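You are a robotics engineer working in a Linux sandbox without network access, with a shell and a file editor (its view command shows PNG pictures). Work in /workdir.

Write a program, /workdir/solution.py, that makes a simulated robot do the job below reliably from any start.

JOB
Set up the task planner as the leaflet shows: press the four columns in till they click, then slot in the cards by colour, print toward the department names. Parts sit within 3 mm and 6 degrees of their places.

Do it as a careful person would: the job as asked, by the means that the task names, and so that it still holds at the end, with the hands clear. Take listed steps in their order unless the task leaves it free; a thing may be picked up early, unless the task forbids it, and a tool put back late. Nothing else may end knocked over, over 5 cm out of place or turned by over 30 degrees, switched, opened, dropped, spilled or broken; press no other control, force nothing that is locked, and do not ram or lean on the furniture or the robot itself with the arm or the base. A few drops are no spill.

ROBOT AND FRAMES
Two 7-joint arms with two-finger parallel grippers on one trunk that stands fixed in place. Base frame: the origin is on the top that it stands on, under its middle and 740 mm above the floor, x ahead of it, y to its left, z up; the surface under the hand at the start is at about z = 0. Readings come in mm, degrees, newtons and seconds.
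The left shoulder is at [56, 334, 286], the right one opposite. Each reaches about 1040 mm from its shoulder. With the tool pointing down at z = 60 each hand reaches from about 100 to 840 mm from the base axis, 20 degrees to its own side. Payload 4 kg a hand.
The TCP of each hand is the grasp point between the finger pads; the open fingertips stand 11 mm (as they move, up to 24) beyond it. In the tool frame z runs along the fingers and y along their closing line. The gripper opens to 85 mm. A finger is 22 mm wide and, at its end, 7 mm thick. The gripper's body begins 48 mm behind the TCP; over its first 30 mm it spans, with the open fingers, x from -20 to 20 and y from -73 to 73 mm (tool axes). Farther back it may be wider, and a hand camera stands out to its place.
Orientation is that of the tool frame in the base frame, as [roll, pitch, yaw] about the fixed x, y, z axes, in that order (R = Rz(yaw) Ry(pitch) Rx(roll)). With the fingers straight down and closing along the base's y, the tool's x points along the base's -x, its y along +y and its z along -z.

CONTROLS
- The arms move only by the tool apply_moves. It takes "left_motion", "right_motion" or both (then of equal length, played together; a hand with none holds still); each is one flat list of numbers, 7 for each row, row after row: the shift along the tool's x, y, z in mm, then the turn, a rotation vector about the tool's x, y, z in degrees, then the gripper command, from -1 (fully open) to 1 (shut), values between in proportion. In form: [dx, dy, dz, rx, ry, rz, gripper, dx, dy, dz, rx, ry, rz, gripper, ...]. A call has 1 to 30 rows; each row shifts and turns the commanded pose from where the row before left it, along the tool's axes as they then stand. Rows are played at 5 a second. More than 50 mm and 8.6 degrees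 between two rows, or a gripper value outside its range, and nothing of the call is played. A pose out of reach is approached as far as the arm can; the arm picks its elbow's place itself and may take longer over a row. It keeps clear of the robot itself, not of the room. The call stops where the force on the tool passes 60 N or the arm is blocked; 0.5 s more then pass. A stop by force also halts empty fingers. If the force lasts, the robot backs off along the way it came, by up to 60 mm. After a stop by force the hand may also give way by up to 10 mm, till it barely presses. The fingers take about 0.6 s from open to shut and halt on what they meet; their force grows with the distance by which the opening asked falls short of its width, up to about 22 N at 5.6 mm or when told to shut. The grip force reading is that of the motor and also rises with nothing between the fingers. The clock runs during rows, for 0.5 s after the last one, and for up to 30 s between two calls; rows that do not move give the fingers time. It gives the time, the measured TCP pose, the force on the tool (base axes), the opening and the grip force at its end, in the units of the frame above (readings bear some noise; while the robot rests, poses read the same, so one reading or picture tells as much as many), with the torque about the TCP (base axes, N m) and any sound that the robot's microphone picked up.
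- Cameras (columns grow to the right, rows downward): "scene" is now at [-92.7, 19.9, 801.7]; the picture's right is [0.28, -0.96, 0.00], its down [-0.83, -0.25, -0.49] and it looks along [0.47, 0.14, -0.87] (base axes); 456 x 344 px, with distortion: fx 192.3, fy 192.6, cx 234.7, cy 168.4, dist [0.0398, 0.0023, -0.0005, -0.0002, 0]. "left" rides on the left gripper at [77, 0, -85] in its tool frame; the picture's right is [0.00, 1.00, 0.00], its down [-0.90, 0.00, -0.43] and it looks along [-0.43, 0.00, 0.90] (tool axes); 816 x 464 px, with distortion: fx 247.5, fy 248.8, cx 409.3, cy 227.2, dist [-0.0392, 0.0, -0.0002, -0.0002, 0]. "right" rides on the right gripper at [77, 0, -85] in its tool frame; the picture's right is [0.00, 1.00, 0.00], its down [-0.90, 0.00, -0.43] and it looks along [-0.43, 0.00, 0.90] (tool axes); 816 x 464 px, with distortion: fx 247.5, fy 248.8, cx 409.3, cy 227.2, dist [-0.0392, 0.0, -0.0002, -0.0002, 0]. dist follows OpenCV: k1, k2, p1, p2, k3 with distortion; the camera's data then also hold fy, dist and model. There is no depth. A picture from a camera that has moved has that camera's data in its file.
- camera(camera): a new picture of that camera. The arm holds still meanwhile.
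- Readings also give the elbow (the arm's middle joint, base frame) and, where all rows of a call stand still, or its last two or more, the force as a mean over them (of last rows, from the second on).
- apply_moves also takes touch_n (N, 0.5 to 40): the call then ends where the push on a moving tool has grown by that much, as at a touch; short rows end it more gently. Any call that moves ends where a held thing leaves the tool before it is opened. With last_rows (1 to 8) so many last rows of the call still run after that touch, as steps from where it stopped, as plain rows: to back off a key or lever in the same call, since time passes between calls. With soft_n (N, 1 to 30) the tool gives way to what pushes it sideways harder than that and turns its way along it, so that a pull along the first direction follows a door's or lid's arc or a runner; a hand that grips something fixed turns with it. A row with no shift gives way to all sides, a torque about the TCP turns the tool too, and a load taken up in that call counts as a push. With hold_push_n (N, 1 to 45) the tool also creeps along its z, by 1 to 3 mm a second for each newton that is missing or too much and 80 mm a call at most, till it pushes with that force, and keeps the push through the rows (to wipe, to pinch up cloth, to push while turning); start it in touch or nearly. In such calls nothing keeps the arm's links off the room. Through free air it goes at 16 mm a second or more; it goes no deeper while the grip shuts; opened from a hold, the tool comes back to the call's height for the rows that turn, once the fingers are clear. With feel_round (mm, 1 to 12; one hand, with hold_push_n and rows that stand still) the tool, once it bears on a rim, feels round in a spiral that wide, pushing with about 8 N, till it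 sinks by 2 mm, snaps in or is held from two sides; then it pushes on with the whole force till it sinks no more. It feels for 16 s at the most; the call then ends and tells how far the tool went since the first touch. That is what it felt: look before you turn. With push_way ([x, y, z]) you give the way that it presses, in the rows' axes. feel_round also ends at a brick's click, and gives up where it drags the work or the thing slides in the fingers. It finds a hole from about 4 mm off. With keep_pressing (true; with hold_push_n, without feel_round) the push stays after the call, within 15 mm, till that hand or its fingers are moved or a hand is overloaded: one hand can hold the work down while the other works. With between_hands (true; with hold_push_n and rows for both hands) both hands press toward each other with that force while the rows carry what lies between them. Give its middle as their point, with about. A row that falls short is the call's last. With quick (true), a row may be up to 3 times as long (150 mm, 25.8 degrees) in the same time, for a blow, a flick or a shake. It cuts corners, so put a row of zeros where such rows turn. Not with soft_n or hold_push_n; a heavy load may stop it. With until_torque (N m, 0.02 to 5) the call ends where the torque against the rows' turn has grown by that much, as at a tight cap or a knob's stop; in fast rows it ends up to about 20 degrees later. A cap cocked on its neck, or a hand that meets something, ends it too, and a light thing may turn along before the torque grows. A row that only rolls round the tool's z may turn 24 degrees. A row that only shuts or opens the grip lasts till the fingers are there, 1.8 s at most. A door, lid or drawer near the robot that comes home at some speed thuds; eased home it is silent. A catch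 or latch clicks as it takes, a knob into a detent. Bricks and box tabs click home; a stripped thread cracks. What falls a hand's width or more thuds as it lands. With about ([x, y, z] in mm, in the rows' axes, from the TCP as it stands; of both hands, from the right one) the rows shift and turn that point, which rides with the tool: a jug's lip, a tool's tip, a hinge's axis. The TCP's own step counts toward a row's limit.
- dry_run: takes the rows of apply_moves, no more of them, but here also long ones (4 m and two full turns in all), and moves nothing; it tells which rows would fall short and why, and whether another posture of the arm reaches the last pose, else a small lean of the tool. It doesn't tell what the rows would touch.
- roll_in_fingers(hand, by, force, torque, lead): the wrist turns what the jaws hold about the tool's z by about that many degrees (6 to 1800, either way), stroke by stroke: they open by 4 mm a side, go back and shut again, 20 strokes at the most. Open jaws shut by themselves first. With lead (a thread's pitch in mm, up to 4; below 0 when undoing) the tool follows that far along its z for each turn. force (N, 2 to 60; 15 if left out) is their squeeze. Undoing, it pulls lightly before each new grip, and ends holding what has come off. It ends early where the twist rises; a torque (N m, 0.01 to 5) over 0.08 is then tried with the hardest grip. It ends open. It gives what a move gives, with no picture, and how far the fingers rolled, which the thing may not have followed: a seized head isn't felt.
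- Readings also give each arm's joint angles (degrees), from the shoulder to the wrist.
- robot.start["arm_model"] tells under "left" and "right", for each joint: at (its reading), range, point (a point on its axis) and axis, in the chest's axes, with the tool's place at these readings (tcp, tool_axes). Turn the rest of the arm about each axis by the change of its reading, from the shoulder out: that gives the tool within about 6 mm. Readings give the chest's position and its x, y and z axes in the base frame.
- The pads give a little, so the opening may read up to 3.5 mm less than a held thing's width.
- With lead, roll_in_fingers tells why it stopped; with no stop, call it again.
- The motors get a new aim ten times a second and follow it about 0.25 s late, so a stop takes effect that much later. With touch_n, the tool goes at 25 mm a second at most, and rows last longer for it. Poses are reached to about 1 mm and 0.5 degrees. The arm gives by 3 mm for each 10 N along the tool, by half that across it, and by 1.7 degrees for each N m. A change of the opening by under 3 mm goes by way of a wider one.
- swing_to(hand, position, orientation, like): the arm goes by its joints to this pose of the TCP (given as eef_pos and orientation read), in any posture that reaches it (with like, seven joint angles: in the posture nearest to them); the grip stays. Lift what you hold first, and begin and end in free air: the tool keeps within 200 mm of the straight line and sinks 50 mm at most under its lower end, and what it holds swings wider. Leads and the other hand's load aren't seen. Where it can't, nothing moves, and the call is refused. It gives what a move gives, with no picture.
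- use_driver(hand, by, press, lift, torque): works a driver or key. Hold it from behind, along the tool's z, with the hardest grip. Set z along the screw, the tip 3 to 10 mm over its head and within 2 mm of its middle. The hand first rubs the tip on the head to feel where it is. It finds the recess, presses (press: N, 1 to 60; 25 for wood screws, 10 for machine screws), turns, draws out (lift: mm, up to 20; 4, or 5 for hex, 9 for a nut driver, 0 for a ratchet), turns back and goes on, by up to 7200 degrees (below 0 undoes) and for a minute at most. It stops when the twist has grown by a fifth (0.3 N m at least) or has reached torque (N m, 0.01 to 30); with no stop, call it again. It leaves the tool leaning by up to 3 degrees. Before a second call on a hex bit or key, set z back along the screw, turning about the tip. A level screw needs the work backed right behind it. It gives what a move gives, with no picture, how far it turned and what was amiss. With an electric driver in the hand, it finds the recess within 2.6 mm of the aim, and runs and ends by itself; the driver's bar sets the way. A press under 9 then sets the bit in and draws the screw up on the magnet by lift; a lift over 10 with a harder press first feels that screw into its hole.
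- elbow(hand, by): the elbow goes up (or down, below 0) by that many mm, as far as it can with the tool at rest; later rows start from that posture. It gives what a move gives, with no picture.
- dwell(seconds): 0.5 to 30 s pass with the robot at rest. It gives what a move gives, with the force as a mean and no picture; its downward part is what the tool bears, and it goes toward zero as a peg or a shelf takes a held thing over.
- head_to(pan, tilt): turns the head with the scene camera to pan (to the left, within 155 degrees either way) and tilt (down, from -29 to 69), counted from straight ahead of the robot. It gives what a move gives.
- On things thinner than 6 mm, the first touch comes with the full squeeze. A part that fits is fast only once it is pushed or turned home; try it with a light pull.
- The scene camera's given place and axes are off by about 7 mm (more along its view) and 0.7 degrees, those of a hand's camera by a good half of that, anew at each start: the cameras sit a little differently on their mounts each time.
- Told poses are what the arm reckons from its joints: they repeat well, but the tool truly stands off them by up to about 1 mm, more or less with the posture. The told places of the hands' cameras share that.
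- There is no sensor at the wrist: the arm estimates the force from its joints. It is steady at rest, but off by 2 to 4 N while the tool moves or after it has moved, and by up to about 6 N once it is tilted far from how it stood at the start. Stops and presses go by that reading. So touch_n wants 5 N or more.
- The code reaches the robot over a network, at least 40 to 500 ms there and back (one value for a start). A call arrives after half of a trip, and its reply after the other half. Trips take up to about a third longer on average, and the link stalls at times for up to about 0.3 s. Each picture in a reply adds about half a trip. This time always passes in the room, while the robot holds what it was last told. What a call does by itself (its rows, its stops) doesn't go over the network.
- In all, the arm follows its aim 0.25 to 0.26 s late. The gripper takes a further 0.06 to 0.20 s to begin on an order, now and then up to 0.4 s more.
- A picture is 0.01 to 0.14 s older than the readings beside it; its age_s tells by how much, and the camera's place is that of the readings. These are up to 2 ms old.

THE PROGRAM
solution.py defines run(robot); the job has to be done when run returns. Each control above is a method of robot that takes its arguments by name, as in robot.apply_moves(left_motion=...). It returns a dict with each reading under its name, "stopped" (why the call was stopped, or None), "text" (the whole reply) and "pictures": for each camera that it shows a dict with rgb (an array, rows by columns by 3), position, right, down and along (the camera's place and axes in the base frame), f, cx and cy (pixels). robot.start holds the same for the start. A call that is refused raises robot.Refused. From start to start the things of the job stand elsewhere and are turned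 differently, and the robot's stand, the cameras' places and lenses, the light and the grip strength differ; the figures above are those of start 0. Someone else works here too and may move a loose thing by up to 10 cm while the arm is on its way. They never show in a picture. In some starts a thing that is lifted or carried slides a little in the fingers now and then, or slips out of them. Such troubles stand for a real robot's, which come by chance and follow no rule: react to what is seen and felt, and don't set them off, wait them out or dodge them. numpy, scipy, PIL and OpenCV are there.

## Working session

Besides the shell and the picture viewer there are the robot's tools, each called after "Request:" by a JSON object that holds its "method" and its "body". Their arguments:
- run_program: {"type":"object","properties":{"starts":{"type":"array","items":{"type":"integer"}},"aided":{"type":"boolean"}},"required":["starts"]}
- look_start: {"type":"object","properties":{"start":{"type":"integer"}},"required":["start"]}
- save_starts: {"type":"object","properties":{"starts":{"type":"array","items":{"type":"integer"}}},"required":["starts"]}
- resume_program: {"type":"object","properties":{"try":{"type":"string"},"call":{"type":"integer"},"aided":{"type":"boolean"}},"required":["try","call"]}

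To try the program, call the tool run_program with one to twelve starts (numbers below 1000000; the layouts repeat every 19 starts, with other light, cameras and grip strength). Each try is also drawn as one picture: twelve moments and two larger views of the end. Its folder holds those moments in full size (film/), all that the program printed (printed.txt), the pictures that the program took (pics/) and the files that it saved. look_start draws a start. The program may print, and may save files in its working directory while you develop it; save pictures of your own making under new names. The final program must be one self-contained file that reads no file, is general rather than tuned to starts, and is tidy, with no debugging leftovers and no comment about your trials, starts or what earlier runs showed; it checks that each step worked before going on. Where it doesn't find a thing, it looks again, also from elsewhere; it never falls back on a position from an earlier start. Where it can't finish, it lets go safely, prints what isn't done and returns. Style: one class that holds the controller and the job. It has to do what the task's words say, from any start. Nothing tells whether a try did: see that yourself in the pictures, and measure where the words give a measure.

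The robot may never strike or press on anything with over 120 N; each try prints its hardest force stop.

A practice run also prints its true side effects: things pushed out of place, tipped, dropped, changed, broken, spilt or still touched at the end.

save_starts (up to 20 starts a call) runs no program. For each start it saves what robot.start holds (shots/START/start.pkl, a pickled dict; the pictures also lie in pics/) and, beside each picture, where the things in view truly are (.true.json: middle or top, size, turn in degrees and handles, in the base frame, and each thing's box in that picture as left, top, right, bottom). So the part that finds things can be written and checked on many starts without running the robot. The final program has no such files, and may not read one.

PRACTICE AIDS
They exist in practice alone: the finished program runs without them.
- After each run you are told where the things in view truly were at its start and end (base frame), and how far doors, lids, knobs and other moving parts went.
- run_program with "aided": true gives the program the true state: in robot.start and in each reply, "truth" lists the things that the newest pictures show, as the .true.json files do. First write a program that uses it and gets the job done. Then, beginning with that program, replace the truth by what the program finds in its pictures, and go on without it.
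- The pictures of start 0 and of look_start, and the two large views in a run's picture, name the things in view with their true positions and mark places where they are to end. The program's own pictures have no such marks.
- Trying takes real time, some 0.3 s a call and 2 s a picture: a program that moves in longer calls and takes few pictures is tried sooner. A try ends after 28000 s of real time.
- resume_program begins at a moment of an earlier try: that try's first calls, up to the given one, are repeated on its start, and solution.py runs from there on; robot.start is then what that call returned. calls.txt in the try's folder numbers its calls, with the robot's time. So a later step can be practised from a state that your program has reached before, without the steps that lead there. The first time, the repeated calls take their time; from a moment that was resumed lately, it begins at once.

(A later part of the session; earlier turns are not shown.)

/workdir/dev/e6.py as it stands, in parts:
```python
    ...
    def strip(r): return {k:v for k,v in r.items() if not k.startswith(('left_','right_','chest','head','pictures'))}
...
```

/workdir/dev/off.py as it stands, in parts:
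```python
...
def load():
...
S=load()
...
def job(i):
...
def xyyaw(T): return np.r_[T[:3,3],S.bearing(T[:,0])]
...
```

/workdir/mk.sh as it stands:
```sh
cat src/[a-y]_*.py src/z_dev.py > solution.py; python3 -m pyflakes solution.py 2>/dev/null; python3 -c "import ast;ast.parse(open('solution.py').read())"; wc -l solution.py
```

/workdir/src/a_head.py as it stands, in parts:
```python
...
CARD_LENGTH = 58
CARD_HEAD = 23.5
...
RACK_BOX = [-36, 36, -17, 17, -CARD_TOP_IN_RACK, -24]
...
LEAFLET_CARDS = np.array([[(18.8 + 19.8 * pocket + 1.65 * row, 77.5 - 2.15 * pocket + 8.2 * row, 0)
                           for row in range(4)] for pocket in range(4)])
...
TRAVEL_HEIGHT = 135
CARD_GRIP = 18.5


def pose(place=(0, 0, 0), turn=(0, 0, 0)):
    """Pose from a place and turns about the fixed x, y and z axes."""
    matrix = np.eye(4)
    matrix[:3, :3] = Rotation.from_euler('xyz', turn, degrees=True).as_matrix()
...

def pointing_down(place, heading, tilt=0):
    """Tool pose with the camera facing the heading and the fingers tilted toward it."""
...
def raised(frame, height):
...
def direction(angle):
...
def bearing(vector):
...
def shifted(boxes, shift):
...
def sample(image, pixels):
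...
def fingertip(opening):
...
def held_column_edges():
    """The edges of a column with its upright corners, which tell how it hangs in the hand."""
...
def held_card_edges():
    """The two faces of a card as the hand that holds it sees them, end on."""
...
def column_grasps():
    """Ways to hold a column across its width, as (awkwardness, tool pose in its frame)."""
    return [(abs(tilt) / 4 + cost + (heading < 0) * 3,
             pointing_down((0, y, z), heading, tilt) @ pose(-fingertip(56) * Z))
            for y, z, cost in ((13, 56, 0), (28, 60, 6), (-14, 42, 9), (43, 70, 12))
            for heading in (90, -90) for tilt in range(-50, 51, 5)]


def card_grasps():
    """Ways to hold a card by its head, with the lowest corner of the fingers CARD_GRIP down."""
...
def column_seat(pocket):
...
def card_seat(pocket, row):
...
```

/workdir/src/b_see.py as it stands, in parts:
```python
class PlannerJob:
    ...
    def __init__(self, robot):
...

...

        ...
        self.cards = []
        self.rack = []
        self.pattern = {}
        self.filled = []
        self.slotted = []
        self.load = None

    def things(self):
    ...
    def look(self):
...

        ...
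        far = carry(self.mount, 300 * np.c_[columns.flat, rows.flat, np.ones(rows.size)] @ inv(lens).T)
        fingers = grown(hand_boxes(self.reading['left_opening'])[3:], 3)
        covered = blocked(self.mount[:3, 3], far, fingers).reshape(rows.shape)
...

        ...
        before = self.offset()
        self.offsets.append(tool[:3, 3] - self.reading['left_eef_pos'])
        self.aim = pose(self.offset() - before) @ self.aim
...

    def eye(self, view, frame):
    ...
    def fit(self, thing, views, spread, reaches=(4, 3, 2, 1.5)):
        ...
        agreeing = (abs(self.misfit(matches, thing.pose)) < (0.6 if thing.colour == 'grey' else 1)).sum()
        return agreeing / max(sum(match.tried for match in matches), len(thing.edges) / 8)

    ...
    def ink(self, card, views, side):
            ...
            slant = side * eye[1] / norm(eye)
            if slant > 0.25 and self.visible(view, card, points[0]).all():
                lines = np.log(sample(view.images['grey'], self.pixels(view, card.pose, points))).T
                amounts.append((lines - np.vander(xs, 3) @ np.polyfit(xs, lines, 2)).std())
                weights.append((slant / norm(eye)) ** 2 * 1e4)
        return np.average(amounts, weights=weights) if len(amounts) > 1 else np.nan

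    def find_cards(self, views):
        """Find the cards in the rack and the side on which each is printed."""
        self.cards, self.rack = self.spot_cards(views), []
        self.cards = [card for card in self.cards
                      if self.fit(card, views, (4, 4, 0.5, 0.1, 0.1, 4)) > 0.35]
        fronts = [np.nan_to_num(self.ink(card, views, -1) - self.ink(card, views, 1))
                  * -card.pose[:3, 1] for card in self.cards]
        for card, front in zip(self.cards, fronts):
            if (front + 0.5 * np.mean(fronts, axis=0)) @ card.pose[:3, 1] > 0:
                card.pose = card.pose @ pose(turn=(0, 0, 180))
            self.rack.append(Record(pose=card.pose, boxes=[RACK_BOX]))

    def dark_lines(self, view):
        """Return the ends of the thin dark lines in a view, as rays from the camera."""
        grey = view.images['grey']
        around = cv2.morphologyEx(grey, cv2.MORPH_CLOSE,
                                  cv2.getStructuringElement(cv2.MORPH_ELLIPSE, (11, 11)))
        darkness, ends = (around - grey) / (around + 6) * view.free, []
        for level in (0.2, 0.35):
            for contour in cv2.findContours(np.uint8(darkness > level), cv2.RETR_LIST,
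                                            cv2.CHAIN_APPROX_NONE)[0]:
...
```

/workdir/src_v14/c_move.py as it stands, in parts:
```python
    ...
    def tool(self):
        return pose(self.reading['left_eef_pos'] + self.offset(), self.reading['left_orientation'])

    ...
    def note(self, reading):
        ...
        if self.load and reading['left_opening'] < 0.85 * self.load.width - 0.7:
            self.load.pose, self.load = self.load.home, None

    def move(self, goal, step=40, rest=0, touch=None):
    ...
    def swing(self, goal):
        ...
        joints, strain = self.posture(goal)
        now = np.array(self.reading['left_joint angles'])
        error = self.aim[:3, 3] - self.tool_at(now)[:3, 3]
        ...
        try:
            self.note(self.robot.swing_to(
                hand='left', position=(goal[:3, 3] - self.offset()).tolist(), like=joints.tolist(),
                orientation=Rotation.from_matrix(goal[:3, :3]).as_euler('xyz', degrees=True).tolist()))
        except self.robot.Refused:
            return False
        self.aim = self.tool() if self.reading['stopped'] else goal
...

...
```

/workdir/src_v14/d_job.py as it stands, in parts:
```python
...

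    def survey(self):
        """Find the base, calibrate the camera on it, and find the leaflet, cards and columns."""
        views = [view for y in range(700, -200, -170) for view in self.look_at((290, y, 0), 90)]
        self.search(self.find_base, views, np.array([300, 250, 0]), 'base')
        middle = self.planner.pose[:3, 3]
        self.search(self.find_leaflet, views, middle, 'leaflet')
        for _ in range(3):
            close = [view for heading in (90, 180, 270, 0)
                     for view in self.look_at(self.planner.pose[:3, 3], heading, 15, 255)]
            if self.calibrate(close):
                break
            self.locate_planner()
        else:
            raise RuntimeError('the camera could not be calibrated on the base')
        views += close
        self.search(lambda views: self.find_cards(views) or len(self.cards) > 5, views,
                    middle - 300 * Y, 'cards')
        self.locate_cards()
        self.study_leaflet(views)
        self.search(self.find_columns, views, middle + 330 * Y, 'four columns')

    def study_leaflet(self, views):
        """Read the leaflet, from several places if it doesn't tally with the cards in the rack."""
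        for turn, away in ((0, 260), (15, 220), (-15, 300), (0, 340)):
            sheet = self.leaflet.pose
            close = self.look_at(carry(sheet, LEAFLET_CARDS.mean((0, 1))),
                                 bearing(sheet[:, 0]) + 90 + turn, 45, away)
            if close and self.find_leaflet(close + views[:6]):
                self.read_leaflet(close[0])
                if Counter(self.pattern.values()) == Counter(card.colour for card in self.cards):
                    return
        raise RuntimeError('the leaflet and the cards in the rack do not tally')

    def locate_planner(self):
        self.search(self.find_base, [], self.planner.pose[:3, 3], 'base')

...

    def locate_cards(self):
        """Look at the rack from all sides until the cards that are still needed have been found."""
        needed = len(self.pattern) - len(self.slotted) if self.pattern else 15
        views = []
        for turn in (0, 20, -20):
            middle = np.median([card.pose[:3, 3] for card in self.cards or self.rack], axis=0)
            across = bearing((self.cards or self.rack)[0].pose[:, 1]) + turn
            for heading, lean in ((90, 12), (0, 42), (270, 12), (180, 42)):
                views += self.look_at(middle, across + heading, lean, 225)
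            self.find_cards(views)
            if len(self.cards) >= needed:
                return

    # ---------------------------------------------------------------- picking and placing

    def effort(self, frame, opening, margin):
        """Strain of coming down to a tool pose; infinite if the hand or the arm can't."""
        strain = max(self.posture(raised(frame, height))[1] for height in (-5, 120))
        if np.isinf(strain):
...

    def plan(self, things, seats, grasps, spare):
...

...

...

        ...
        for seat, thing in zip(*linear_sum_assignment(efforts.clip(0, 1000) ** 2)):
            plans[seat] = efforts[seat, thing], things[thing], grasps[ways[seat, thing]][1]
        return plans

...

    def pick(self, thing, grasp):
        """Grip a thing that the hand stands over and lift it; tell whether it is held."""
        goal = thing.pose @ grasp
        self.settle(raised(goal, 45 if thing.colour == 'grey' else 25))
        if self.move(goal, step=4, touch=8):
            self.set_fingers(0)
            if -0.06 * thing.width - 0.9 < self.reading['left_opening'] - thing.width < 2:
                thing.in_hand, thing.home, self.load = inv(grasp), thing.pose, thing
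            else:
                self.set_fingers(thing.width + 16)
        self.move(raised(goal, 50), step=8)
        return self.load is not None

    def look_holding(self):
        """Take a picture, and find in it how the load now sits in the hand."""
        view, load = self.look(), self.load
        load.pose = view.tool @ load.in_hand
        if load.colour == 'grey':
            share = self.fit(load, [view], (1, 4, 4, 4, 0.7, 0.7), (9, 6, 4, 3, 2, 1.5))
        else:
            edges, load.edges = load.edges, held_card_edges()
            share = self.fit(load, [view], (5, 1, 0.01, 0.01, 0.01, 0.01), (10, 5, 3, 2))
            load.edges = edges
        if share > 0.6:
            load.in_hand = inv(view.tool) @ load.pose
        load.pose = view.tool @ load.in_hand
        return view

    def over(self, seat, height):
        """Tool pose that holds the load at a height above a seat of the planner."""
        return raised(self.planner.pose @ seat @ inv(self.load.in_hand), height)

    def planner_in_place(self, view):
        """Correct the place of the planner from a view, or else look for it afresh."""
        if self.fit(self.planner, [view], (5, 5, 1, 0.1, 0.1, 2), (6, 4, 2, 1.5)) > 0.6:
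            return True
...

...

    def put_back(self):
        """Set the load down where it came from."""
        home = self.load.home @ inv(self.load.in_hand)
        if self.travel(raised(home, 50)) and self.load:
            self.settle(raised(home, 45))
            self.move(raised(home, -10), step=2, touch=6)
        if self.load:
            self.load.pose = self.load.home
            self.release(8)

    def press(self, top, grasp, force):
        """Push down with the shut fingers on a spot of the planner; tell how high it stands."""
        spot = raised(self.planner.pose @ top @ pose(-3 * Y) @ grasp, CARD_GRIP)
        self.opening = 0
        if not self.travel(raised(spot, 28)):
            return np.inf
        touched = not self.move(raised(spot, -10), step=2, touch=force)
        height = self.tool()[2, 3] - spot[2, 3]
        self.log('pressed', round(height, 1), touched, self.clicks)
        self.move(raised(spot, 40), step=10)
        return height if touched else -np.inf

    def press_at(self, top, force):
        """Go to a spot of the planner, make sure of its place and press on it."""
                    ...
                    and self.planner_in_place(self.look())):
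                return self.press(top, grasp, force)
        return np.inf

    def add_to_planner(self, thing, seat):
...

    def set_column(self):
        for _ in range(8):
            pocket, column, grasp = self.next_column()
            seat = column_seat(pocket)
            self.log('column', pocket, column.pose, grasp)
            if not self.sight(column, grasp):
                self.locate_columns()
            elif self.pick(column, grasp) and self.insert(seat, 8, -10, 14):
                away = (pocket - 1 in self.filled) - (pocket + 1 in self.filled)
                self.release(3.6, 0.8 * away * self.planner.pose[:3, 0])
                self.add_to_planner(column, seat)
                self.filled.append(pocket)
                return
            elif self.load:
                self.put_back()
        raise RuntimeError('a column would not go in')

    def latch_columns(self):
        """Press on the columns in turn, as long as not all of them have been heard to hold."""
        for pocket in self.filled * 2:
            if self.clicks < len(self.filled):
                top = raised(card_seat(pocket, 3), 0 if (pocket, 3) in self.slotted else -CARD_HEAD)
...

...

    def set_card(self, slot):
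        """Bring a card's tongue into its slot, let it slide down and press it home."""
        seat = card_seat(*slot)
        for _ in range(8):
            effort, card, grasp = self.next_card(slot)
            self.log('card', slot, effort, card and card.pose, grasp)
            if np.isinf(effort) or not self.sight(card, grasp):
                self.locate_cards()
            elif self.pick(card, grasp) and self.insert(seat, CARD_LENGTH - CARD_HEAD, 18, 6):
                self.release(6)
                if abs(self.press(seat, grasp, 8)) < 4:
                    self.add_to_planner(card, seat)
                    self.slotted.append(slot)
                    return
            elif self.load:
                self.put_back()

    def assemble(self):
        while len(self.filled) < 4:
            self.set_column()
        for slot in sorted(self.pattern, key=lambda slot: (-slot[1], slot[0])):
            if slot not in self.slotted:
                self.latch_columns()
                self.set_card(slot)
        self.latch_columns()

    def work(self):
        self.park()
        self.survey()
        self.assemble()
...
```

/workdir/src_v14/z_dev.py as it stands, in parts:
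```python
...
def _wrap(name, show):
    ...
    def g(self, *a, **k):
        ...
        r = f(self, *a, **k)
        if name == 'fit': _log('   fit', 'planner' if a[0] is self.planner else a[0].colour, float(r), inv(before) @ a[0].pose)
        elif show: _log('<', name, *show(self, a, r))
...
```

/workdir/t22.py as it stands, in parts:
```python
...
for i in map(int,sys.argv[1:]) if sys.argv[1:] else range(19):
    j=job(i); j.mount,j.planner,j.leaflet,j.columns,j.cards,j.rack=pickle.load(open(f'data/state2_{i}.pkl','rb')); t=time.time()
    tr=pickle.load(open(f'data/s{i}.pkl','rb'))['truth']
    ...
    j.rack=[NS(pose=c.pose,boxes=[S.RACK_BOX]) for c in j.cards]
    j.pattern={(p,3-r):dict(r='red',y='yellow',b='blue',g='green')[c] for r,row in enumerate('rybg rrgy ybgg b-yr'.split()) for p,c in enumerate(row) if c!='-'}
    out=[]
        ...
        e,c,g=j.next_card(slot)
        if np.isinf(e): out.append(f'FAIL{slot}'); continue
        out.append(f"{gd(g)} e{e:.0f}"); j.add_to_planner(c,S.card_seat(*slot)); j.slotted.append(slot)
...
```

```bash
cd /workdir && grep -h "^< find_cards" runs/014_start*/log.txt | cut -c1-150 | head -16; python3 - <<'E'
import pickle
for i in range(19):
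    tr=pickle.load(open(f'data/s{i}.pkl','rb'))['truth']
    print(i,sorted({round(c['yaw']/3)*3 for c in tr if 'card' in c['name']}),sorted({c['name'] for c in tr if 'card' not in c['name']}))
E
```

```text
< find_cards 15 r84 r84 r84 r85 y84 y85 y85 y85 g84 g85 g83 g85 b85 b85 b85
< find_cards 15 r-96 r-95 r-95 r-96 y-95 y-96 y-96 y-94 g-96 g-95 g-95 g-96 b-96 b-96 b-95
< find_cards 15 r81 r82 r81 r83 y82 y80 y79 y82 g81 g81 g82 g81 b82 b83 b82
< find_cards 15 r-99 r-98 r-98 r-99 y-99 y-99 y-99 y-99 g-99 g-99 g-99 g-99 b-99 b-99 b-98
< find_cards 15 r89 r89 r90 r90 y88 y89 y89 y89 g89 g90 g90 g89 b89 b89 b90
< find_cards 15 r-91 r-90 r-90 r-90 y-91 y-91 y-91 y-90 g-90 g-91 g-91 g-92 b-91 b-91 b-90
< find_cards 15 r85 r86 r84 r88 y85 y85 y84 y86 g86 g85 g85 g86 b87 b85 b86
< find_cards 15 r-94 r-94 r-95 r-95 y-95 y-95 y-95 y-95 g-94 g-95 g-94 g-95 b-95 b-95 b-94
< find_cards 15 r84 r84 r85 r85 y84 y83 y84 y84 g84 g85 g82 g84 b83 b85 b83
< find_cards 15 r-96 r-95 r-96 r-97 y-96 y-97 y-96 y-97 g-96 g-96 g-95 g-96 b-97 b-96 b-96
< find_cards 7 r-96 y-95 y-95 g-96 g-95 b-96 b-96
< find_cards 7 r-96 y-96 y-95 g-96 g-96 b-97 b-96
< find_cards 7 r-96 y-96 y-95 g-95 g-96 b-96 b-96
< find_cards 7 r-96 y-95 y-95 g-95 g-97 b-95 b-96
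< find_cards 7 r-96 y-95 y-95 g-95 g-95 b-96 b-95
< find_cards 7 r-96 y-95 y-95 g-95 g-95 b-96 b-95
0 [-96] ['planner base']
1 [-99] ['planner base']
2 [-90] ['planner base']
3 [-93] ['planner base']
4 [-96] ['planner base']
5 [-84] ['planner base']
6 [-90] ['planner base']
7 [-90] ['planner base']
8 [-87] ['planner base']
9 [-87] ['planner base']
10 [-90] ['planner base']
11 [-84] ['planner base']
12 [-90] ['planner base']
13 [-87] ['planner base']
14 [-87] ['planner base']
15 [-90] ['planner base']
16 [-87] ['planner base']
17 [-84] ['planner base']
18 [-90] ['planner base']
```

```bash
cd /workdir && cat > ed.py <<'E'
def sub(f,a,b):
    f='src/'+f; s=open(f).read(); assert s.count(a)==1,(f,a,s.count(a)); open(f,'w').write(s.replace(a,b))
def method(f,name,new):
    """replace a whole method"""
    import re
    f='src/'+f; s=open(f).read(); m=re.search(r'^    def '+name+r'\(.*?(?=^    def |^    @|^    # -----|^\S|\Z)',s,re.S|re.M); assert m,name
    tail=len(m.group(0))-len(m.group(0).rstrip('\n'))
    open(f,'w').write(s[:m.start()]+(new.strip('\n')+'\n'*tail if new.strip() else '')+s[m.end():])
E
python3 - <<'E'
from ed import *
method('c_move.py','swing','''
    def can_swing(self, start, joints, goal):
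        """Tell whether the way by the joints from one pose to another stays high and clear."""
        target, strain = self.posture(goal)
        error = start[:3, 3] - self.tool_at(joints)[:3, 3]
        for share in np.linspace(0, 1, 25)[1:]:
            frame = pose((1 - share) * error) @ self.tool_at(joints + share * (target - joints))
            bodies = self.bodies(frame)
            if (np.isinf(strain) or frame[2, 3] < min(start[2, 3], goal[2, 3]) - 28
                    or self.lowest(bodies) < TRAVEL_HEIGHT - 8 or self.clearance(bodies) < 12):
                return False
        return True

    def swing_hand(self, hand, frame, joints):
        angles = Rotation.from_matrix(frame[:3, :3]).as_euler('xyz', degrees=True)
        try:
            self.note(self.robot.swing_to(hand=hand, position=frame[:3, 3].tolist(),
                                          orientation=angles.tolist(), like=joints.tolist()))
        except self.robot.Refused:
            return False
        return not self.reading['stopped']

    def swing(self, goal):
        """Go to a pose by the joints, with a stop halfway if need be; tell whether it worked."""
        joints, stops = np.array(self.reading['left_joint angles']), [goal]
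        if not self.can_swing(self.aim, joints, goal):
            halfway = self.tool_at((joints + self.posture(goal)[0]) / 2)
            halfway[2, 3] = max(self.aim[2, 3], goal[2, 3]) + 20
            stops.insert(0, self.perch(halfway, TRAVEL_HEIGHT + 20))
            if not (self.can_swing(self.aim, joints, stops[0])
                    and self.can_swing(stops[0], self.posture(stops[0])[0], goal)):
                return False
        for stop in stops:
            if not self.swing_hand('left', pose(-self.offset()) @ stop, self.posture(stop)[0]):
                self.aim = self.tool()
                return False
            self.aim = stop
        return True
''')
sub('c_move.py','''            self.note(self.robot.swing_to(
                hand='right', position=goal[:3, 3].tolist(),
                orientation=Rotation.from_matrix(goal[:3, :3]).as_euler('xyz', degrees=True).tolist(),
                like=(self.reading['right_joint angles'] + turn * np.eye(7)[0]).tolist()))
''','''            self.swing_hand('right', goal, self.reading['right_joint angles'] + turn * np.eye(7)[0])
''')
sub('a_head.py','''    return [(abs(tilt) / 4 + cost + (heading < 0) * 3,
             pointing_down((0, y, z), heading, tilt) @ pose(-fingertip(56) * Z))
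            for y, z, cost in ((13, 56, 0), (28, 60, 6), (-14, 42, 9), (43, 70, 12))
''','''    spots = ((9, 44, 0), (13, 51, 3), (28, 56, 6), (-14, 36, 9), (13, 56, 10), (43, 64, 12))
    return [(abs(tilt) / 4 + cost + (heading < 0) * 3,
             pointing_down((0, y, z), heading, tilt) @ pose(-fingertip(56) * Z))
            for y, z, cost in spots
''')
sub('b_see.py',"max(sum(match.tried for match in matches), len(thing.edges) / 8)","max(sum(match.tried for match in matches), min(len(thing.edges) / 8, 60))")
E
cat > t36.py <<'E'
"""kinematic rehearsal of all carries"""
import sys; sys.path.insert(0,'dev')
from off import *
inv=np.linalg.inv
def gd(g):
    z=g[:3,2]; h=S.bearing(g[:,1])-90; return f"h{(round(h)+90)%360-90}t{np.degrees(np.arcsin(z@S.direction(h))):.0f}"
def rig(j):
    j.ev=[]; j.reading=dict(j.reading)
    def put(T,J): j.aim=T; j.reading.update({'left_joint angles':J,'left_eef_pos':T[:3,3],'left_orientation':S.Rotation.from_matrix(T[:3,:3]).as_euler('xyz',degrees=True),'stopped':None})
    def move(goal,**k):
        J,s=j.posture(goal); J0=np.array(j.reading['left_joint angles'])
        if np.isinf(s): j.ev.append('UNREACH')
        if abs(J[2]-J0[2])>60: j.ev.append('flip')
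        put(goal,J); return True
    def swing_hand(hand,T,J): j.ev.append('s'); put(T,J); return True
    f=j.swing
    def swing(g):
        r=f(g)
        if not r: j.ev.append('x')
        return r
    j.move,j.swing_hand,j.swing=move,swing_hand,swing
    T=S.pointing_down((340,300,290),0); put(T,j.posture(T)[0])
def carry(j,thing,g,seat,h):
    j.ev=[]; j.reading['left_opening']=thing.width+16
    a=j.travel(S.raised(thing.pose@g,h)); j.move(thing.pose@g); j.reading['left_opening']=thing.width; thing.in_hand=inv(g); j.load=thing; j.move(S.raised(j.aim,50)); j.ev.append('/')
    b=j.travel(j.perch(j.over(seat,30),S.TRAVEL_HEIGHT)); j.move(j.over(seat,10)); j.load=None; j.move(S.raised(j.aim,30)); j.add_to_planner(thing,seat)
    e=''.join(j.ev); return ('' if e=='s/s' else ' '+e)+('' if a and b else ' FAIL')
for i in map(int,sys.argv[1:]) if sys.argv[1:] else range(19):
    j=job(i); j.mount,j.planner,j.leaflet,j.columns,j.cards,j.rack=pickle.load(open(f'data/state2_{i}.pkl','rb')); t=time.time(); rig(j)
    tr=pickle.load(open(f'data/s{i}.pkl','rb'))['truth']
    j.cards=[NS(pose=S.pose((*c['centre'][:2],65),(0,0,c['yaw'])),colour=c['name'].split()[0],boxes=S.CARD_BOXES,width=2) for c in tr if 'card' in c['name']]
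    j.rack=[NS(pose=c.pose,boxes=[S.RACK_BOX]) for c in j.cards]
    j.pattern={(p,3-r):dict(r='red',y='yellow',b='blue',g='green')[c] for r,row in enumerate('rybg rrgy ybgg b-yr'.split()) for p,c in enumerate(row) if c!='-'}
    out=[]
    while j.columns:
        try: p,c,g=j.next_column()
        except RuntimeError as e: out.append('FAIL %s'%[xyyaw(c.pose).round() for c in j.columns]); break
        tip=g@[0,0,S.fingertip(56),1]
        out.append(f"p{p} {gd(g)} {tip[1]:.0f},{tip[2]:.0f}"+carry(j,c,g,S.column_seat(p),90)); j.filled.append(p)
    print(i,' | '.join(out),round(time.time()-t),end=' || '); out=[]; t=time.time(); j.columns=[]
    for p in range(4):
        if p not in j.filled: j.planner.boxes+=S.shifted(S.COLUMN_BOXES,S.column_seat(p)[:3,3])
    for slot in sorted(j.pattern,key=lambda s:(-s[1],s[0])):
        e,c,g=j.next_card(slot)
        if np.isinf(e): out.append(f'FAIL{slot}'); continue
        e=carry(j,c,g,S.card_seat(*slot),36); j.slotted.append(slot)
        if e: out.append(gd(g)+e)
    print('|'.join(out),round(time.time()-t),flush=True)
E
(python3 t36.py 0 1 2 3 4 5 6 7 8 > o1.txt &  python3 t36.py 9 10 11 12 13 14 15 16 17 18 > o2.txt; wait); cat o1.txt o2.txt
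```

```text
0 p3 h-90t25 9,44 | p2 h90t0 9,44 | p1 h90t5 9,44 | p0 h-90t0 9,44 4 || h180t0 s/ss|h0t0 s/xs|h0t0 ss/s|h0t0 xs/xs|h0t0 xs/xs|h0t5 ss/s|h0t20 s/ss 19
1 p3 h-90t10 9,44 | p2 h90t0 9,44 | p1 h90t5 9,44 | p0 h-90t0 9,44 3 || h0t0 ss/ss|h180t0 s/ss|h0t0 ss/s|h0t0 ss/s 17
2 p3 h-90t35 13,51 | p2 h-90t0 9,44 ss/s | p1 h-90t0 9,44 | p0 h90t30 9,44 ss/ss 6 ||  10
3 p3 h90t20 9,44 s/ss | p2 h90t0 9,44 | p1 h-90t0 9,44 | p0 h-90t0 9,44 5 ||  8
4 p3 h90t35 9,44 s/ss | p2 h90t25 9,44 ss/ss | p1 h90t0 9,44 s/UNREACHflips | p0 h90t0 9,44 5 || h0t25 s/ss|h0t0 ss/s|h0t35 ss/ss|h0t-10 ss/s|h0t25 s/ss|h180t20 s/ss|h180t-45 xss/xxxxxflip FAIL 24
5 p3 h90t-35 13,51 ss/xss | p2 h90t20 9,44 xs/ss | p1 h-90t0 9,44 | p0 h-90t0 9,44 6 ||  8
6 p1 h-90t10 9,44 s/ss | p0 h-90t0 9,44 | p2 h90t0 9,44 | p3 h90t0 9,44 2 ||  9
7 p2 h-90t5 9,44 | p3 h-90t0 9,44 | p1 h90t0 9,44 | p0 h90t5 9,44 2 ||  5
8 p3 h90t25 9,44 | p2 h90t0 9,44 | p1 h90t0 9,44 s/ss | p0 h90t10 9,44 2 || h0t0 xs/xs|h0t0 xss/xs|h0t0 ss/xs|h0t0 xs/xs|h0t10 s/ss|h180t0 s/xss|h0t0 s/xxxs|h0t10 s/ss|h180t0 s/xs|h180t0 xs/s 13
9 p0 h-90t25 9,44 s/ss | p1 h-90t0 9,44 ss/s | p2 h90t5 9,44 | p3 h90t10 9,44 4 || h0t0 xs/xs 14
10 p0 h-90t20 9,44 | p2 h90t0 9,44 | p3 h90t0 9,44 2 ||  7
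11 p1 h-90t30 13,51 | p0 h-90t0 9,44 | p2 h90t0 9,44 | p3 h90t25 9,44 3 ||  5
12 p1 h-90t25 9,44 | p0 h-90t0 9,44 | p2 h90t0 9,44 | p3 h90t-5 9,44 4 ||  6
13 p3 h90t30 9,44 s/ss | p2 h-90t0 9,44 ss/s | p1 h-90t5 9,44 | p0 h-90t5 9,44 4 ||  16
14 p0 h-90t-5 9,44 | p1 h90t0 9,44 | p2 h90t10 9,44 | p3 h90t20 9,44 s/ss 2 ||  7
15 p1 h-90t5 9,44 | p2 h-90t0 9,44 | p3 h90t5 9,44 4 ||  15
16 p2 h-90t10 9,44 | p3 h-90t0 9,44 | p1 h90t0 9,44 | p0 h90t10 9,44 4 ||  6
17 p3 h-90t20 9,44 | p2 h90t0 9,44 | p1 h-90t0 9,44 | p0 h-90t5 9,44 4 || h180t0 s/ss|h180t0 ss/s|h180t0 s/xs|h0t0 xss/xs|h180t0 s/xs|h0t0 xss/xs|h0t0 xs/xs|h180t0 s/xs|h180t0 xs/s|h0t15 ss/ss 23
18 p2 h90t30 9,44 s/ss | p1 h90t0 9,44 ss/ss | p0 h-90t0 9,44 | p3 h90t0 9,44 4 ||  6
```

```bash
cd /workdir && python3 - <<'E'
from ed import *
method('c_move.py','can_swing','''
    def can_swing(self, first, last):
        """Tell whether the way by the joints between two postures stays high and clear."""
        error = self.aim[:3, 3] - self.tool_at(np.array(self.reading['left_joint angles']))[:3, 3]
        frames = [pose((1 - share) * error) @ self.tool_at(first + share * (last - first))
                  for share in np.linspace(0, 1, 25)]
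        floor = min(frames[0][2, 3], frames[-1][2, 3]) - 28
        return all(frame[2, 3] > floor and self.lowest(self.bodies(frame)) > TRAVEL_HEIGHT - 8
                   for frame in frames) and all(self.clearance(self.bodies(frame)) > 12
                                                for frame in frames[1:])
''')
method('c_move.py','swing','''
    def swing(self, goal):
        """Go to a pose by the joints, if need be by way of an upright posture of the arm."""
        now, (target, strain) = np.array(self.reading['left_joint angles']), self.posture(goal)
        if np.isinf(strain):
            return False
        azimuth, *_, roll = (now + target) / 2
        ways = [[(self.tool_at(via), via)] for via in (
            np.array([azimuth, upper, 0, elbow, 0, 180 - upper - elbow, roll])
            for upper, elbow in ((0, 115), (10, 105), (-5, 105), (5, 90)))]
        for way in [[], *ways]:
            postures = [now, *(joints for _, joints in way), target]
            if all(map(self.can_swing, postures, postures[1:])):
                for frame, joints in [*way, (goal, target)]:
                    if not self.swing_hand('left', pose(-self.offset()) @ frame, joints):
                        self.aim = self.tool()
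                        return False
                self.aim = goal
                return True
        return False
''')
E
(python3 t36.py 0 1 2 3 4 5 > o1.txt &  python3 t36.py 8 9 13 17 18 > o2.txt; wait); cat o1.txt o2.txt
```

```text
0 p3 h-90t25 9,44 | p2 h90t0 9,44 | p1 h90t5 9,44 | p0 h-90t0 9,44 4 || h180t0 s/ss|h0t0 s/ss|h0t0 ss/s|h0t0 ss/ss|h0t0 ss/ss|h0t5 ss/s|h0t20 s/ss 17
1 p3 h-90t10 9,44 | p2 h90t0 9,44 | p1 h90t5 9,44 | p0 h-90t0 9,44 3 || h0t0 ss/ss|h180t0 s/ss|h0t0 ss/s|h0t0 ss/s 14
2 p3 h-90t35 13,51 | p2 h-90t0 9,44 ss/s | p1 h-90t0 9,44 | p0 h90t30 9,44 ss/ss 6 ||  8
3 p3 h90t20 9,44 s/ss | p2 h90t0 9,44 | p1 h-90t0 9,44 | p0 h-90t0 9,44 3 ||  8
4 p3 h90t35 9,44 s/ss | p2 h90t25 9,44 ss/ss | p1 h90t0 9,44 s/UNREACHflips | p0 h90t0 9,44 4 || h0t25 s/ss|h0t0 ss/s|h0t35 ss/ss|h0t-10 ss/s|h0t25 s/ss|h180t20 s/ss|h180t-45 ss/xss 19
5 p3 h90t-35 13,51 ss/xss | p2 h90t20 9,44 ss/ss | p1 h-90t0 9,44 | p0 h-90t0 9,44 5 ||  5
8 p3 h90t25 9,44 | p2 h90t0 9,44 | p1 h90t0 9,44 s/ss | p0 h90t10 9,44 2 || h0t0 ss/ss|h0t0 ss/ss|h0t0 ss/ss|h0t0 ss/ss|h0t10 s/ss|h180t0 s/ss|h0t0 s/ss|h0t10 s/ss|h180t0 s/ss|h180t0 ss/s 17
9 p0 h-90t25 9,44 s/ss | p1 h-90t0 9,44 ss/s | p2 h90t5 9,44 | p3 h90t10 9,44 4 || h0t0 ss/ss 11
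13 p3 h90t30 9,44 s/ss | p2 h-90t0 9,44 ss/s | p1 h-90t5 9,44 | p0 h-90t5 9,44 4 ||  12
17 p3 h-90t20 9,44 | p2 h90t0 9,44 | p1 h-90t0 9,44 | p0 h-90t5 9,44 4 || h180t0 s/ss|h180t0 ss/s|h180t0 s/ss|h0t0 ss/ss|h180t0 s/ss|h0t0 ss/ss|h0t0 ss/ss|h180t0 s/ss|h180t0 ss/s|h0t15 ss/ss 20
18 p2 h90t30 9,44 s/ss | p1 h90t0 9,44 ss/ss | p0 h-90t0 9,44 | p3 h90t0 9,44 2 ||  5
```

```bash
cd /workdir && python3 - <<'E'
from ed import *
f='d_job.py'
method(f,'survey','''
    def survey(self):
        """Find the base, calibrate the camera on it, and find the leaflet, cards and columns."""
        views = [view for y in range(700, -200, -170) for view in self.look_at((290, y, 0), 90)]
        self.search(self.find_base, views, np.array([300, 250, 0]), 'base')
        middle = self.planner.pose[:3, 3]
        self.search(self.find_leaflet, views, middle, 'leaflet')
        for _ in range(3):
            close = [view for heading in (90, 180, 270, 0)
                     for view in self.look_at(self.planner.pose[:3, 3], heading, 15, 255)]
            if self.calibrate(close):
                break
            self.locate_planner()
        else:
            raise RuntimeError('the camera could not be calibrated on the base')
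        views += close
        self.search(self.find_rack, views, middle - 300 * Y, 'card rack')
        self.study_leaflet(views)
        self.search(self.find_columns, views, middle + 330 * Y, 'four columns')
''')
method(f,'study_leaflet','''
    def study_leaflet(self, views):
        """Read the leaflet and find its cards, from several places if the two don't tally."""
        for turn, away in ((0, 260), (15, 220), (-15, 300), (0, 340)):
            sheet = self.leaflet.pose
            close = self.look_at(carry(sheet, LEAFLET_CARDS.mean((0, 1))),
                                 bearing(sheet[:, 0]) + 90 + turn, 45, away)
            if close and self.find_leaflet(close + views[:6]):
                self.read_leaflet(close[0])
                self.locate_cards()
                if Counter(self.pattern.values()) == Counter(card.colour for card in self.cards):
                    return
        raise RuntimeError('the leaflet and the cards in the rack do not tally')
''')
method(f,'locate_cards','''
    def locate_cards(self):
        """Look at the rack from all sides until the cards that are still needed have been found."""
        needed = Counter(self.pattern[slot] for slot in self.open_slots())
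        views = []
        for turn in (0, 20, -20):
            middle = np.median([place.pose[:3, 3] for place in self.rack], axis=0)
            across = bearing(self.rack[0].pose[:, 1]) + turn
            for heading, lean in ((90, 12), (0, 42), (270, 12), (180, 42)):
                views += self.look_at(middle, across + heading, lean, 225)
            self.find_cards(views)
            if not needed - Counter(card.colour for card in self.cards):
                return
''')
sub(f,"for height in (-5, 120))","for height in (-5, TRAVEL_HEIGHT))")
method(f,'look_holding','''
    def look_holding(self):
        """Take a picture, and find in it how the load now sits in the hand."""
        view, load = self.look(), self.load
        if load.colour == 'grey':
            edges, spread = held_column_edges(), (1, 4, 4, 4, 0.7, 0.7)
            slips = product((0, 7, 14), (0, -5, 5))
        else:
            edges, spread, slips = held_card_edges(), (0.01, 1, 0.01, 0.01, 0.01, 0.01), [(0, 0)]
        self.load, best = None, 0.5
        for frame in [raised(view.tool @ pose(turn=(0, turn, 0)) @ load.in_hand, -slide)
                      for slide, turn in slips]:
            guess = Record(pose=frame, boxes=load.boxes, edges=edges, colour=load.colour)
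            load.pose = None
            share = self.fit(guess, [view], spread, (9, 6, 4, 3, 2, 1.5))
            if share > best:
                best, load.in_hand = share, inv(view.tool) @ guess.pose
        return view
''')
E
grep -n "def things" -A5 src/b_see.py; grep -n "def visible" -A9 src/b_see.py
```

```text
33:    def things(self):
34-        """Everything whose place is known and that is not in the hand."""
35-        found = [self.planner, self.leaflet, *self.columns, *self.cards, *self.rack, *self.fixtures]
36-        return [thing for thing in found if thing and thing is not self.load]
37-
38-    # ---------------------------------------------------------------- pictures
88:    def visible(self, view, thing, points):
89-        seen = sample(view.inside, self.pixels(view, thing.pose, points)) > 0.95
90-        others = [other for other in self.things() + [self.load] if other and other is not thing]
91-        for other in [thing, view.hand, *others]:
92-            seen &= ~blocked(self.eye(view, other.pose), carry(inv(other.pose) @ thing.pose, points),
93-                             grown(other.boxes, -0.8))
94-        return seen
95-
96-    def rectify(self, view, image, frame, area, cell):
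97-        """Lay an image on the xy plane of a frame; return it and how well each cell is seen."""
```

```bash
cd /workdir && python3 - <<'E'
from ed import *
f='b_see.py'
sub(f,"        return [thing for thing in found if thing and thing is not self.load]",
"""        lifted = self.load and self.load.thing
        return [thing for thing in found if thing and thing is not lifted]

    def open_slots(self):
        \"\"\"The slots that still want a card, from the top row down.\"\"\"
        return sorted(set(self.pattern) - set(self.slotted), key=lambda slot: (-slot[1], slot[0]))""")
sub(f,"        self.rack = []\n","        self.rack = []\n        self.front = np.zeros(3)\n")
method(f,'find_cards','''
    def find_cards(self, views):
        """Find the cards in the rack and the side on which each is printed."""
        rack, self.rack = self.rack, []
        self.cards = self.spot_cards(views)
        self.cards = [card for card in self.cards
                      if self.fit(card, views, (4, 4, 0.5, 0.1, 0.1, 4)) > 0.35]
        fronts = [np.nan_to_num(self.ink(card, views, -1) - self.ink(card, views, 1))
                  * -card.pose[:3, 1] for card in self.cards]
        if self.pattern and self.cards:
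            self.front = (self.front + np.mean(fronts, axis=0)) / 2
        for card, front in zip(self.cards, fronts):
            if (front + self.front) @ card.pose[:3, 1] > 0:
                card.pose = card.pose @ pose(turn=(0, 0, 180))
        self.rack = [Record(pose=card.pose, boxes=[RACK_BOX]) for card in self.cards] or rack

    def find_rack(self, views):
        self.find_cards(views)
        return len(self.cards) > 5
''')
sub(f,"            if slant > 0.25 and self.visible(view, card, points[0]).all():\n                lines = np.log(sample(view.images['grey'], self.pixels(view, card.pose, points))).T\n",
"            if slant > 0.25 and self.visible(view, card, points[0]).all():\n                grey = sample(view.images['grey'], self.pixels(view, card.pose, points))\n                lines = np.log(grey.clip(1)).T\n")
sub('c_move.py',"            self.load.pose, self.load = self.load.home, None\n","            self.load = None\n")
f='d_job.py'
method(f,'pick','''
    def pick(self, thing, grasp):
        """Grip a thing that the hand stands over and lift it; tell whether it is held."""
        goal, is_column = thing.pose @ grasp, thing.colour == 'grey'
        self.settle(raised(goal, 45 if is_column else 25))
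        if self.move(goal, step=4, touch=8):
            self.set_fingers(0)
            if -0.06 * thing.width - 0.9 < self.reading['left_opening'] - thing.width < 2:
                self.load = Record(**vars(thing), thing=thing, in_hand=inv(grasp))
                self.load.edges = held_column_edges() if is_column else held_card_edges()
            else:
                self.set_fingers(thing.width + 16)
        self.move(raised(goal, 50), step=8)
        return self.load is not None
''')
method(f,'look_holding','''
    def look_holding(self):
        """Take a picture, and find in it how the load now sits in the hand."""
        view, load, best = self.look(), self.load, 0.5
        if load.colour == 'grey':
            spread, slips = (1, 4, 4, 4, 0.7, 0.7), product((0, 7, 14), (0, -5, 5))
        else:
            spread, slips = (0.01, 1, 0.01, 0.01, 0.01, 0.01), [(0, 0)]
        for load.pose in [raised(view.tool @ pose(turn=(0, turn, 0)) @ load.in_hand, -slide)
                          for slide, turn in slips]:
            share = self.fit(load, [view], spread, (9, 6, 4, 3, 2, 1.5))
            if share > best:
                best, load.in_hand = share, inv(view.tool) @ load.pose
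        load.pose = view.tool @ load.in_hand
        return view
''')
sub(f,"(6, 4, 2, 1.5)) > 0.6:","(6, 4, 2, 1.5)) > 0.55:")
method(f,'insert','''
    def insert(self, seat, rim, end, force, nudges):
        """Lower the load past the rim of a seat to an end height; tell whether it went in.

        Where it catches, it is lifted, looked at again and tried at the next of the nudges.
        """
        for x, y in [(0, 0), (0, 0), *nudges]:
            if self.load and self.line_up(seat, rim + 18):
                clicks, floor = self.clicks, self.over(seat, 0)[2, 3]
                start, goal = (self.over(seat @ pose((x, y, 0)), height) for height in (rim + 12, end))
                self.settle(start)
                self.move(goal, step=1.5, touch=force)
                self.log('short', round(self.tool()[2, 3] - floor, 1), self.clicks)
                if self.load and (self.tool()[2, 3] - floor < 0.7 * rim - 2 or self.clicks > clicks):
                    return True
                self.move(raised(start, 6), step=6, rest=2)
        return False
''')
method(f,'put_back','''
    def put_back(self):
        """Set the load, if there is one, down where it came from."""
        if self.load:
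            home = self.load.thing.pose @ inv(self.load.in_hand)
            if self.travel(raised(home, 50)) and self.load:
                self.settle(raised(home, 45))
                self.move(raised(home, -10), step=2, touch=6)
        if self.load:
            self.release(8)
''')
method(f,'next_column','''
    def next_column(self, grasps):
        """Choose the pocket to fill next, the hardest first, with its column and grasp."""
        pockets = [pocket for pocket in range(4) if pocket not in self.filled]
        plans = self.plan(self.columns, [column_seat(pocket) for pocket in pockets], grasps, 4)
        options = [(effort + 4 * any(abs(pocket - other) == 1 for other in self.filled),
                    pocket, column, grasp)
                   for pocket, (effort, column, grasp) in zip(pockets, plans) if np.isfinite(effort)]
        if not options:
            raise RuntimeError('no way to grip a column and reach its pocket')
        return max(options, key=lambda option: option[0])[1:]
''')
method(f,'set_column','''
    def set_column(self):
        """Bring one more column into a pocket, with another grasp each time that it fails."""
        grasps = column_grasps()
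        for _ in range(8):
            pocket, column, grasp = self.next_column(grasps)
            seat = column_seat(pocket)
            self.log('column', pocket, column.pose, grasp)
            if self.sight(column, grasp) and self.pick(column, grasp):
                if self.insert(seat, 8, -10, 14, COLUMN_NUDGES):
                    away = (pocket - 1 in self.filled) - (pocket + 1 in self.filled)
                    self.release(3.6, 0.8 * away * self.planner.pose[:3, 0])
                    self.add_to_planner(column, seat)
                    self.filled.append(pocket)
                    return
                self.put_back()
                self.locate_planner()
            grasps = [way for way in grasps if way[1] is not grasp]
            self.locate_columns()
        raise RuntimeError('a column would not go in')
''')
method(f,'latch_columns','''
    def latch_columns(self, every=False):
        """Press on the columns in turn till all of them have been heard to hold."""
        for row, force in ((2, 10), (1, 14), (2, 20)):
            for pocket in self.filled:
                if every or self.clicks < len(self.filled):
                    top = raised(card_seat(pocket, row), -CARD_HEAD * ((pocket, row) not in self.slotted))
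                    self.press_at(top, force)
            every = False
''')
method(f,'next_card','''
    def next_card(self, slot, grasps):
        """Choose card and grasp for a slot so that the others of its colour can be placed too."""
        colour = self.pattern[slot]
        slots = [other for other in self.open_slots() if self.pattern[other] == colour]
        cards = [card for card in self.cards if card.colour == colour]
        if not cards:
            return None, None
        seats = [raised(card_seat(*other), 16) for other in slots]
        return self.plan(cards, seats, grasps, 6)[slots.index(slot)][1:]
''')
E
grep -n "def plan" -A26 src/d_job.py | tail -6
```

```text
156-        """
157-        for x, y in [(0, 0), (0, 0), *nudges]:
158-            if self.load and self.line_up(seat, rim + 18):
159-                clicks, floor = self.clicks, self.over(seat, 0)[2, 3]
160-                start, goal = (self.over(seat @ pose((x, y, 0)), height) for height in (rim + 12, end))
161-                self.settle(start)
```

```bash
cd /workdir && python3 - <<'E'
from ed import *
f='d_job.py'
sub(f,"""            plans[seat] = efforts[seat, thing], things[thing], grasps[ways[seat, thing]][1]
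""","""            if np.isfinite(efforts[seat, thing]):
                plans[seat] = efforts[seat, thing], things[thing], grasps[ways[seat, thing]][1]
""")
sub(f,"""    def look_holding(self):""",'''    def take(self, thing, grasp):
        """Pick a thing up, a second time if it slips out; tell whether it is held."""
        return any(self.sight(thing, grasp) and self.pick(thing, grasp) for _ in range(2))

    def look_holding(self):''')
sub(f,"""        for x, y in [(0, 0), (0, 0), *nudges]:
            if self.load and self.line_up(seat, rim + 18):
                clicks, floor = self.clicks, self.over(seat, 0)[2, 3]
                start, goal = (self.over(seat @ pose((x, y, 0)), height) for height in (rim + 12, end))
                self.settle(start)
                self.move(goal, step=1.5, touch=force)
                self.log('short', round(self.tool()[2, 3] - floor, 1), self.clicks)
                if self.load and (self.tool()[2, 3] - floor < 0.7 * rim - 2 or self.clicks > clicks):
                    return True
                self.move(raised(start, 6), step=6, rest=2)
        return False
""","""        for x, y in nudges:
            if not any(self.load and self.line_up(seat, rim + 18) for _ in range(3)):
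                break
            clicks, floor = self.clicks, self.over(seat, 0)[2, 3]
            start, goal = (self.over(seat @ pose((x, y, 0)), height) for height in (rim + 12, end))
            self.settle(start)
            self.move(goal, step=1.5, touch=force)
            self.log('short', round(self.tool()[2, 3] - floor, 1), self.clicks)
            if self.load and (self.tool()[2, 3] - floor < 0.7 * rim - 2 or self.clicks > clicks):
                return True
            self.move(raised(start, 6), step=6, rest=2)
        return False
""")
sub(f,"if self.sight(column, grasp) and self.pick(column, grasp):","if self.take(column, grasp):")
sub(f,"for pocket, (effort, column, grasp) in zip(pockets, plans) if np.isfinite(effort)]","for pocket, (effort, column, grasp) in zip(pockets, plans) if column]")
method(f,'latch_columns','''
    def latch_columns(self, each=False):
        """Press on the columns in turn till all four have been heard to hold."""
        for (row, force), pocket in product(((2, 10), (1, 14), (2, 20)), self.filled):
            if self.clicks < 4 or (each and force == 10):
                empty = (pocket, row) not in self.slotted
                self.press_at(raised(card_seat(pocket, row), -CARD_HEAD * empty), force)
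        self.clicks = min(self.clicks, 4)
''')
method(f,'set_card','''
    def set_card(self, slot):
        """Bring a card's tongue into its slot, let it slide down and press it home."""
        seat, grasps = card_seat(*slot), card_grasps()
        for _ in range(5):
            card, grasp = self.next_card(slot, grasps)
            self.log('card', slot, card and card.pose, grasp)
            if not card:
                return
            if self.take(card, grasp):
                if self.insert(seat, CARD_LENGTH - CARD_HEAD, 18, 6, CARD_NUDGES):
                    self.release(6)
                    self.add_to_planner(card, seat)
                    self.slotted.append(slot)
                    if abs(self.press(seat, grasp, 8)) > 3 and abs(self.press_at(seat, 12)) > 3:
                        self.not_home.append(slot)
                    return
                self.put_back()
                self.locate_planner()
            grasps = [way for way in grasps if way[1] is not grasp]
            self.locate_cards()
''')
method(f,'assemble','''
    def assemble(self):
        while len(self.filled) < 4:
            self.set_column()
        self.latch_columns(each=not self.slotted)
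        for slot in self.open_slots():
            clicks = self.clicks
            self.set_card(slot)
            if self.clicks < clicks:
                self.latch_columns()
        self.latch_columns()
''')
method(f,'run','''
    def report(self):
        faults = [f'no column in pocket {pocket + 1}' for pocket in range(4) if pocket not in self.filled]
        if self.clicks < len(self.filled):
            faults.append('not every column was heard to click')
        if not self.pattern:
            faults.append('no cards slotted in')
        for fault, slots in (('no card', self.open_slots()), ('card not home', self.not_home)):
            faults += [f'{fault} in column {pocket + 1}, row {row + 1}' for pocket, row in slots]
        print('Not done: ' + '; '.join(faults) if faults else 'The planner is set up.')

    def run(self):
        try:
            self.work()
        except (RuntimeError, self.robot.Refused) as trouble:
            print('Stopped:', trouble)
        self.put_back()
        self.move(self.perch(self.aim, 220), step=25)
        self.report()
''')
sub('b_see.py',"        self.slotted = []\n","        self.slotted = []\n        self.not_home = []\n")
sub('a_head.py',"CARD_GRIP = 18.5\n","""CARD_GRIP = 18.5

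# Shifts along the base's x and y at which a part is offered in turn till it goes in.
COLUMN_NUDGES = [(0, 0), (0, 0), (0, 1.2), (0, -1.2), (1, 0), (-1, 0), (0, 2.4), (0, -2.4)]
CARD_NUDGES = [(0, 0), (2, 0), (-2, 0), (0, 1.2), (0, -1.2), (0, 0), (4, 0), (-4, 0), (6, 0), (-6, 0)]
""")
sub('z_dev.py',"'planner' if a[0] is self.planner else a[0].colour","'planner' if a[0] is self.planner else a[0].colour")
E
sed -i 's/p,c,g=j.next_column()/p,c,g=j.next_column(S.column_grasps())/; s/e,c,g=j.next_card(slot)/c,g=j.next_card(slot,S.card_grasps())/; s/if np.isinf(e): out.append(f.FAIL{slot}.); continue/if not c: out.append(f"FAIL{slot}"); continue/; s/thing.in_hand=inv(g); j.load=thing;/j.load=NS(**vars(thing),thing=thing,in_hand=inv(g));/' t36.py
sh mk.sh; python3 t36.py 4
```

```text
1213 solution.py
4 p3 h90t35 9,44 s/ss | p2 h90t25 9,44 ss/ss | p1 h90t0 9,44 | p0 h90t-5 9,44 3 || h0t25 s/ss|h0t0 ss/s|h0t35 ss/ss|h0t-10 ss/s|h0t25 s/ss|h180t20 s/ss|h180t-45 ss/xss 12
```

```bash
cd /workdir && python3 - <<'E'
from ed import *
f='d_job.py'
method(f,'press','''
    def press(self, top, grasp, force):
        """Push down with the shut fingers on a spot of the planner; tell whether it is at its height."""
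        spot = raised(self.planner.pose @ top @ pose(-3 * Y) @ grasp, CARD_GRIP)
        self.opening = 0
        if not self.travel(raised(spot, 28)):
            return False
        touched = not self.move(raised(spot, -10), step=2, touch=force)
        height = self.tool()[2, 3] - spot[2, 3]
        self.log('pressed', round(height, 1), touched, self.clicks)
        self.move(raised(spot, 40), step=10)
        return touched and -5 < height < 1.5
''')
sub(f,"                return self.press(top, grasp, force)\n        return np.inf\n","                return self.press(top, grasp, force)\n        return False\n")
sub(f,"if abs(self.press(seat, grasp, 8)) > 3 and abs(self.press_at(seat, 12)) > 3:","if not (self.press(seat, grasp, 8) or self.press_at(seat, 12)):")
E
sh mk.sh
```

```text
1213 solution.py
```

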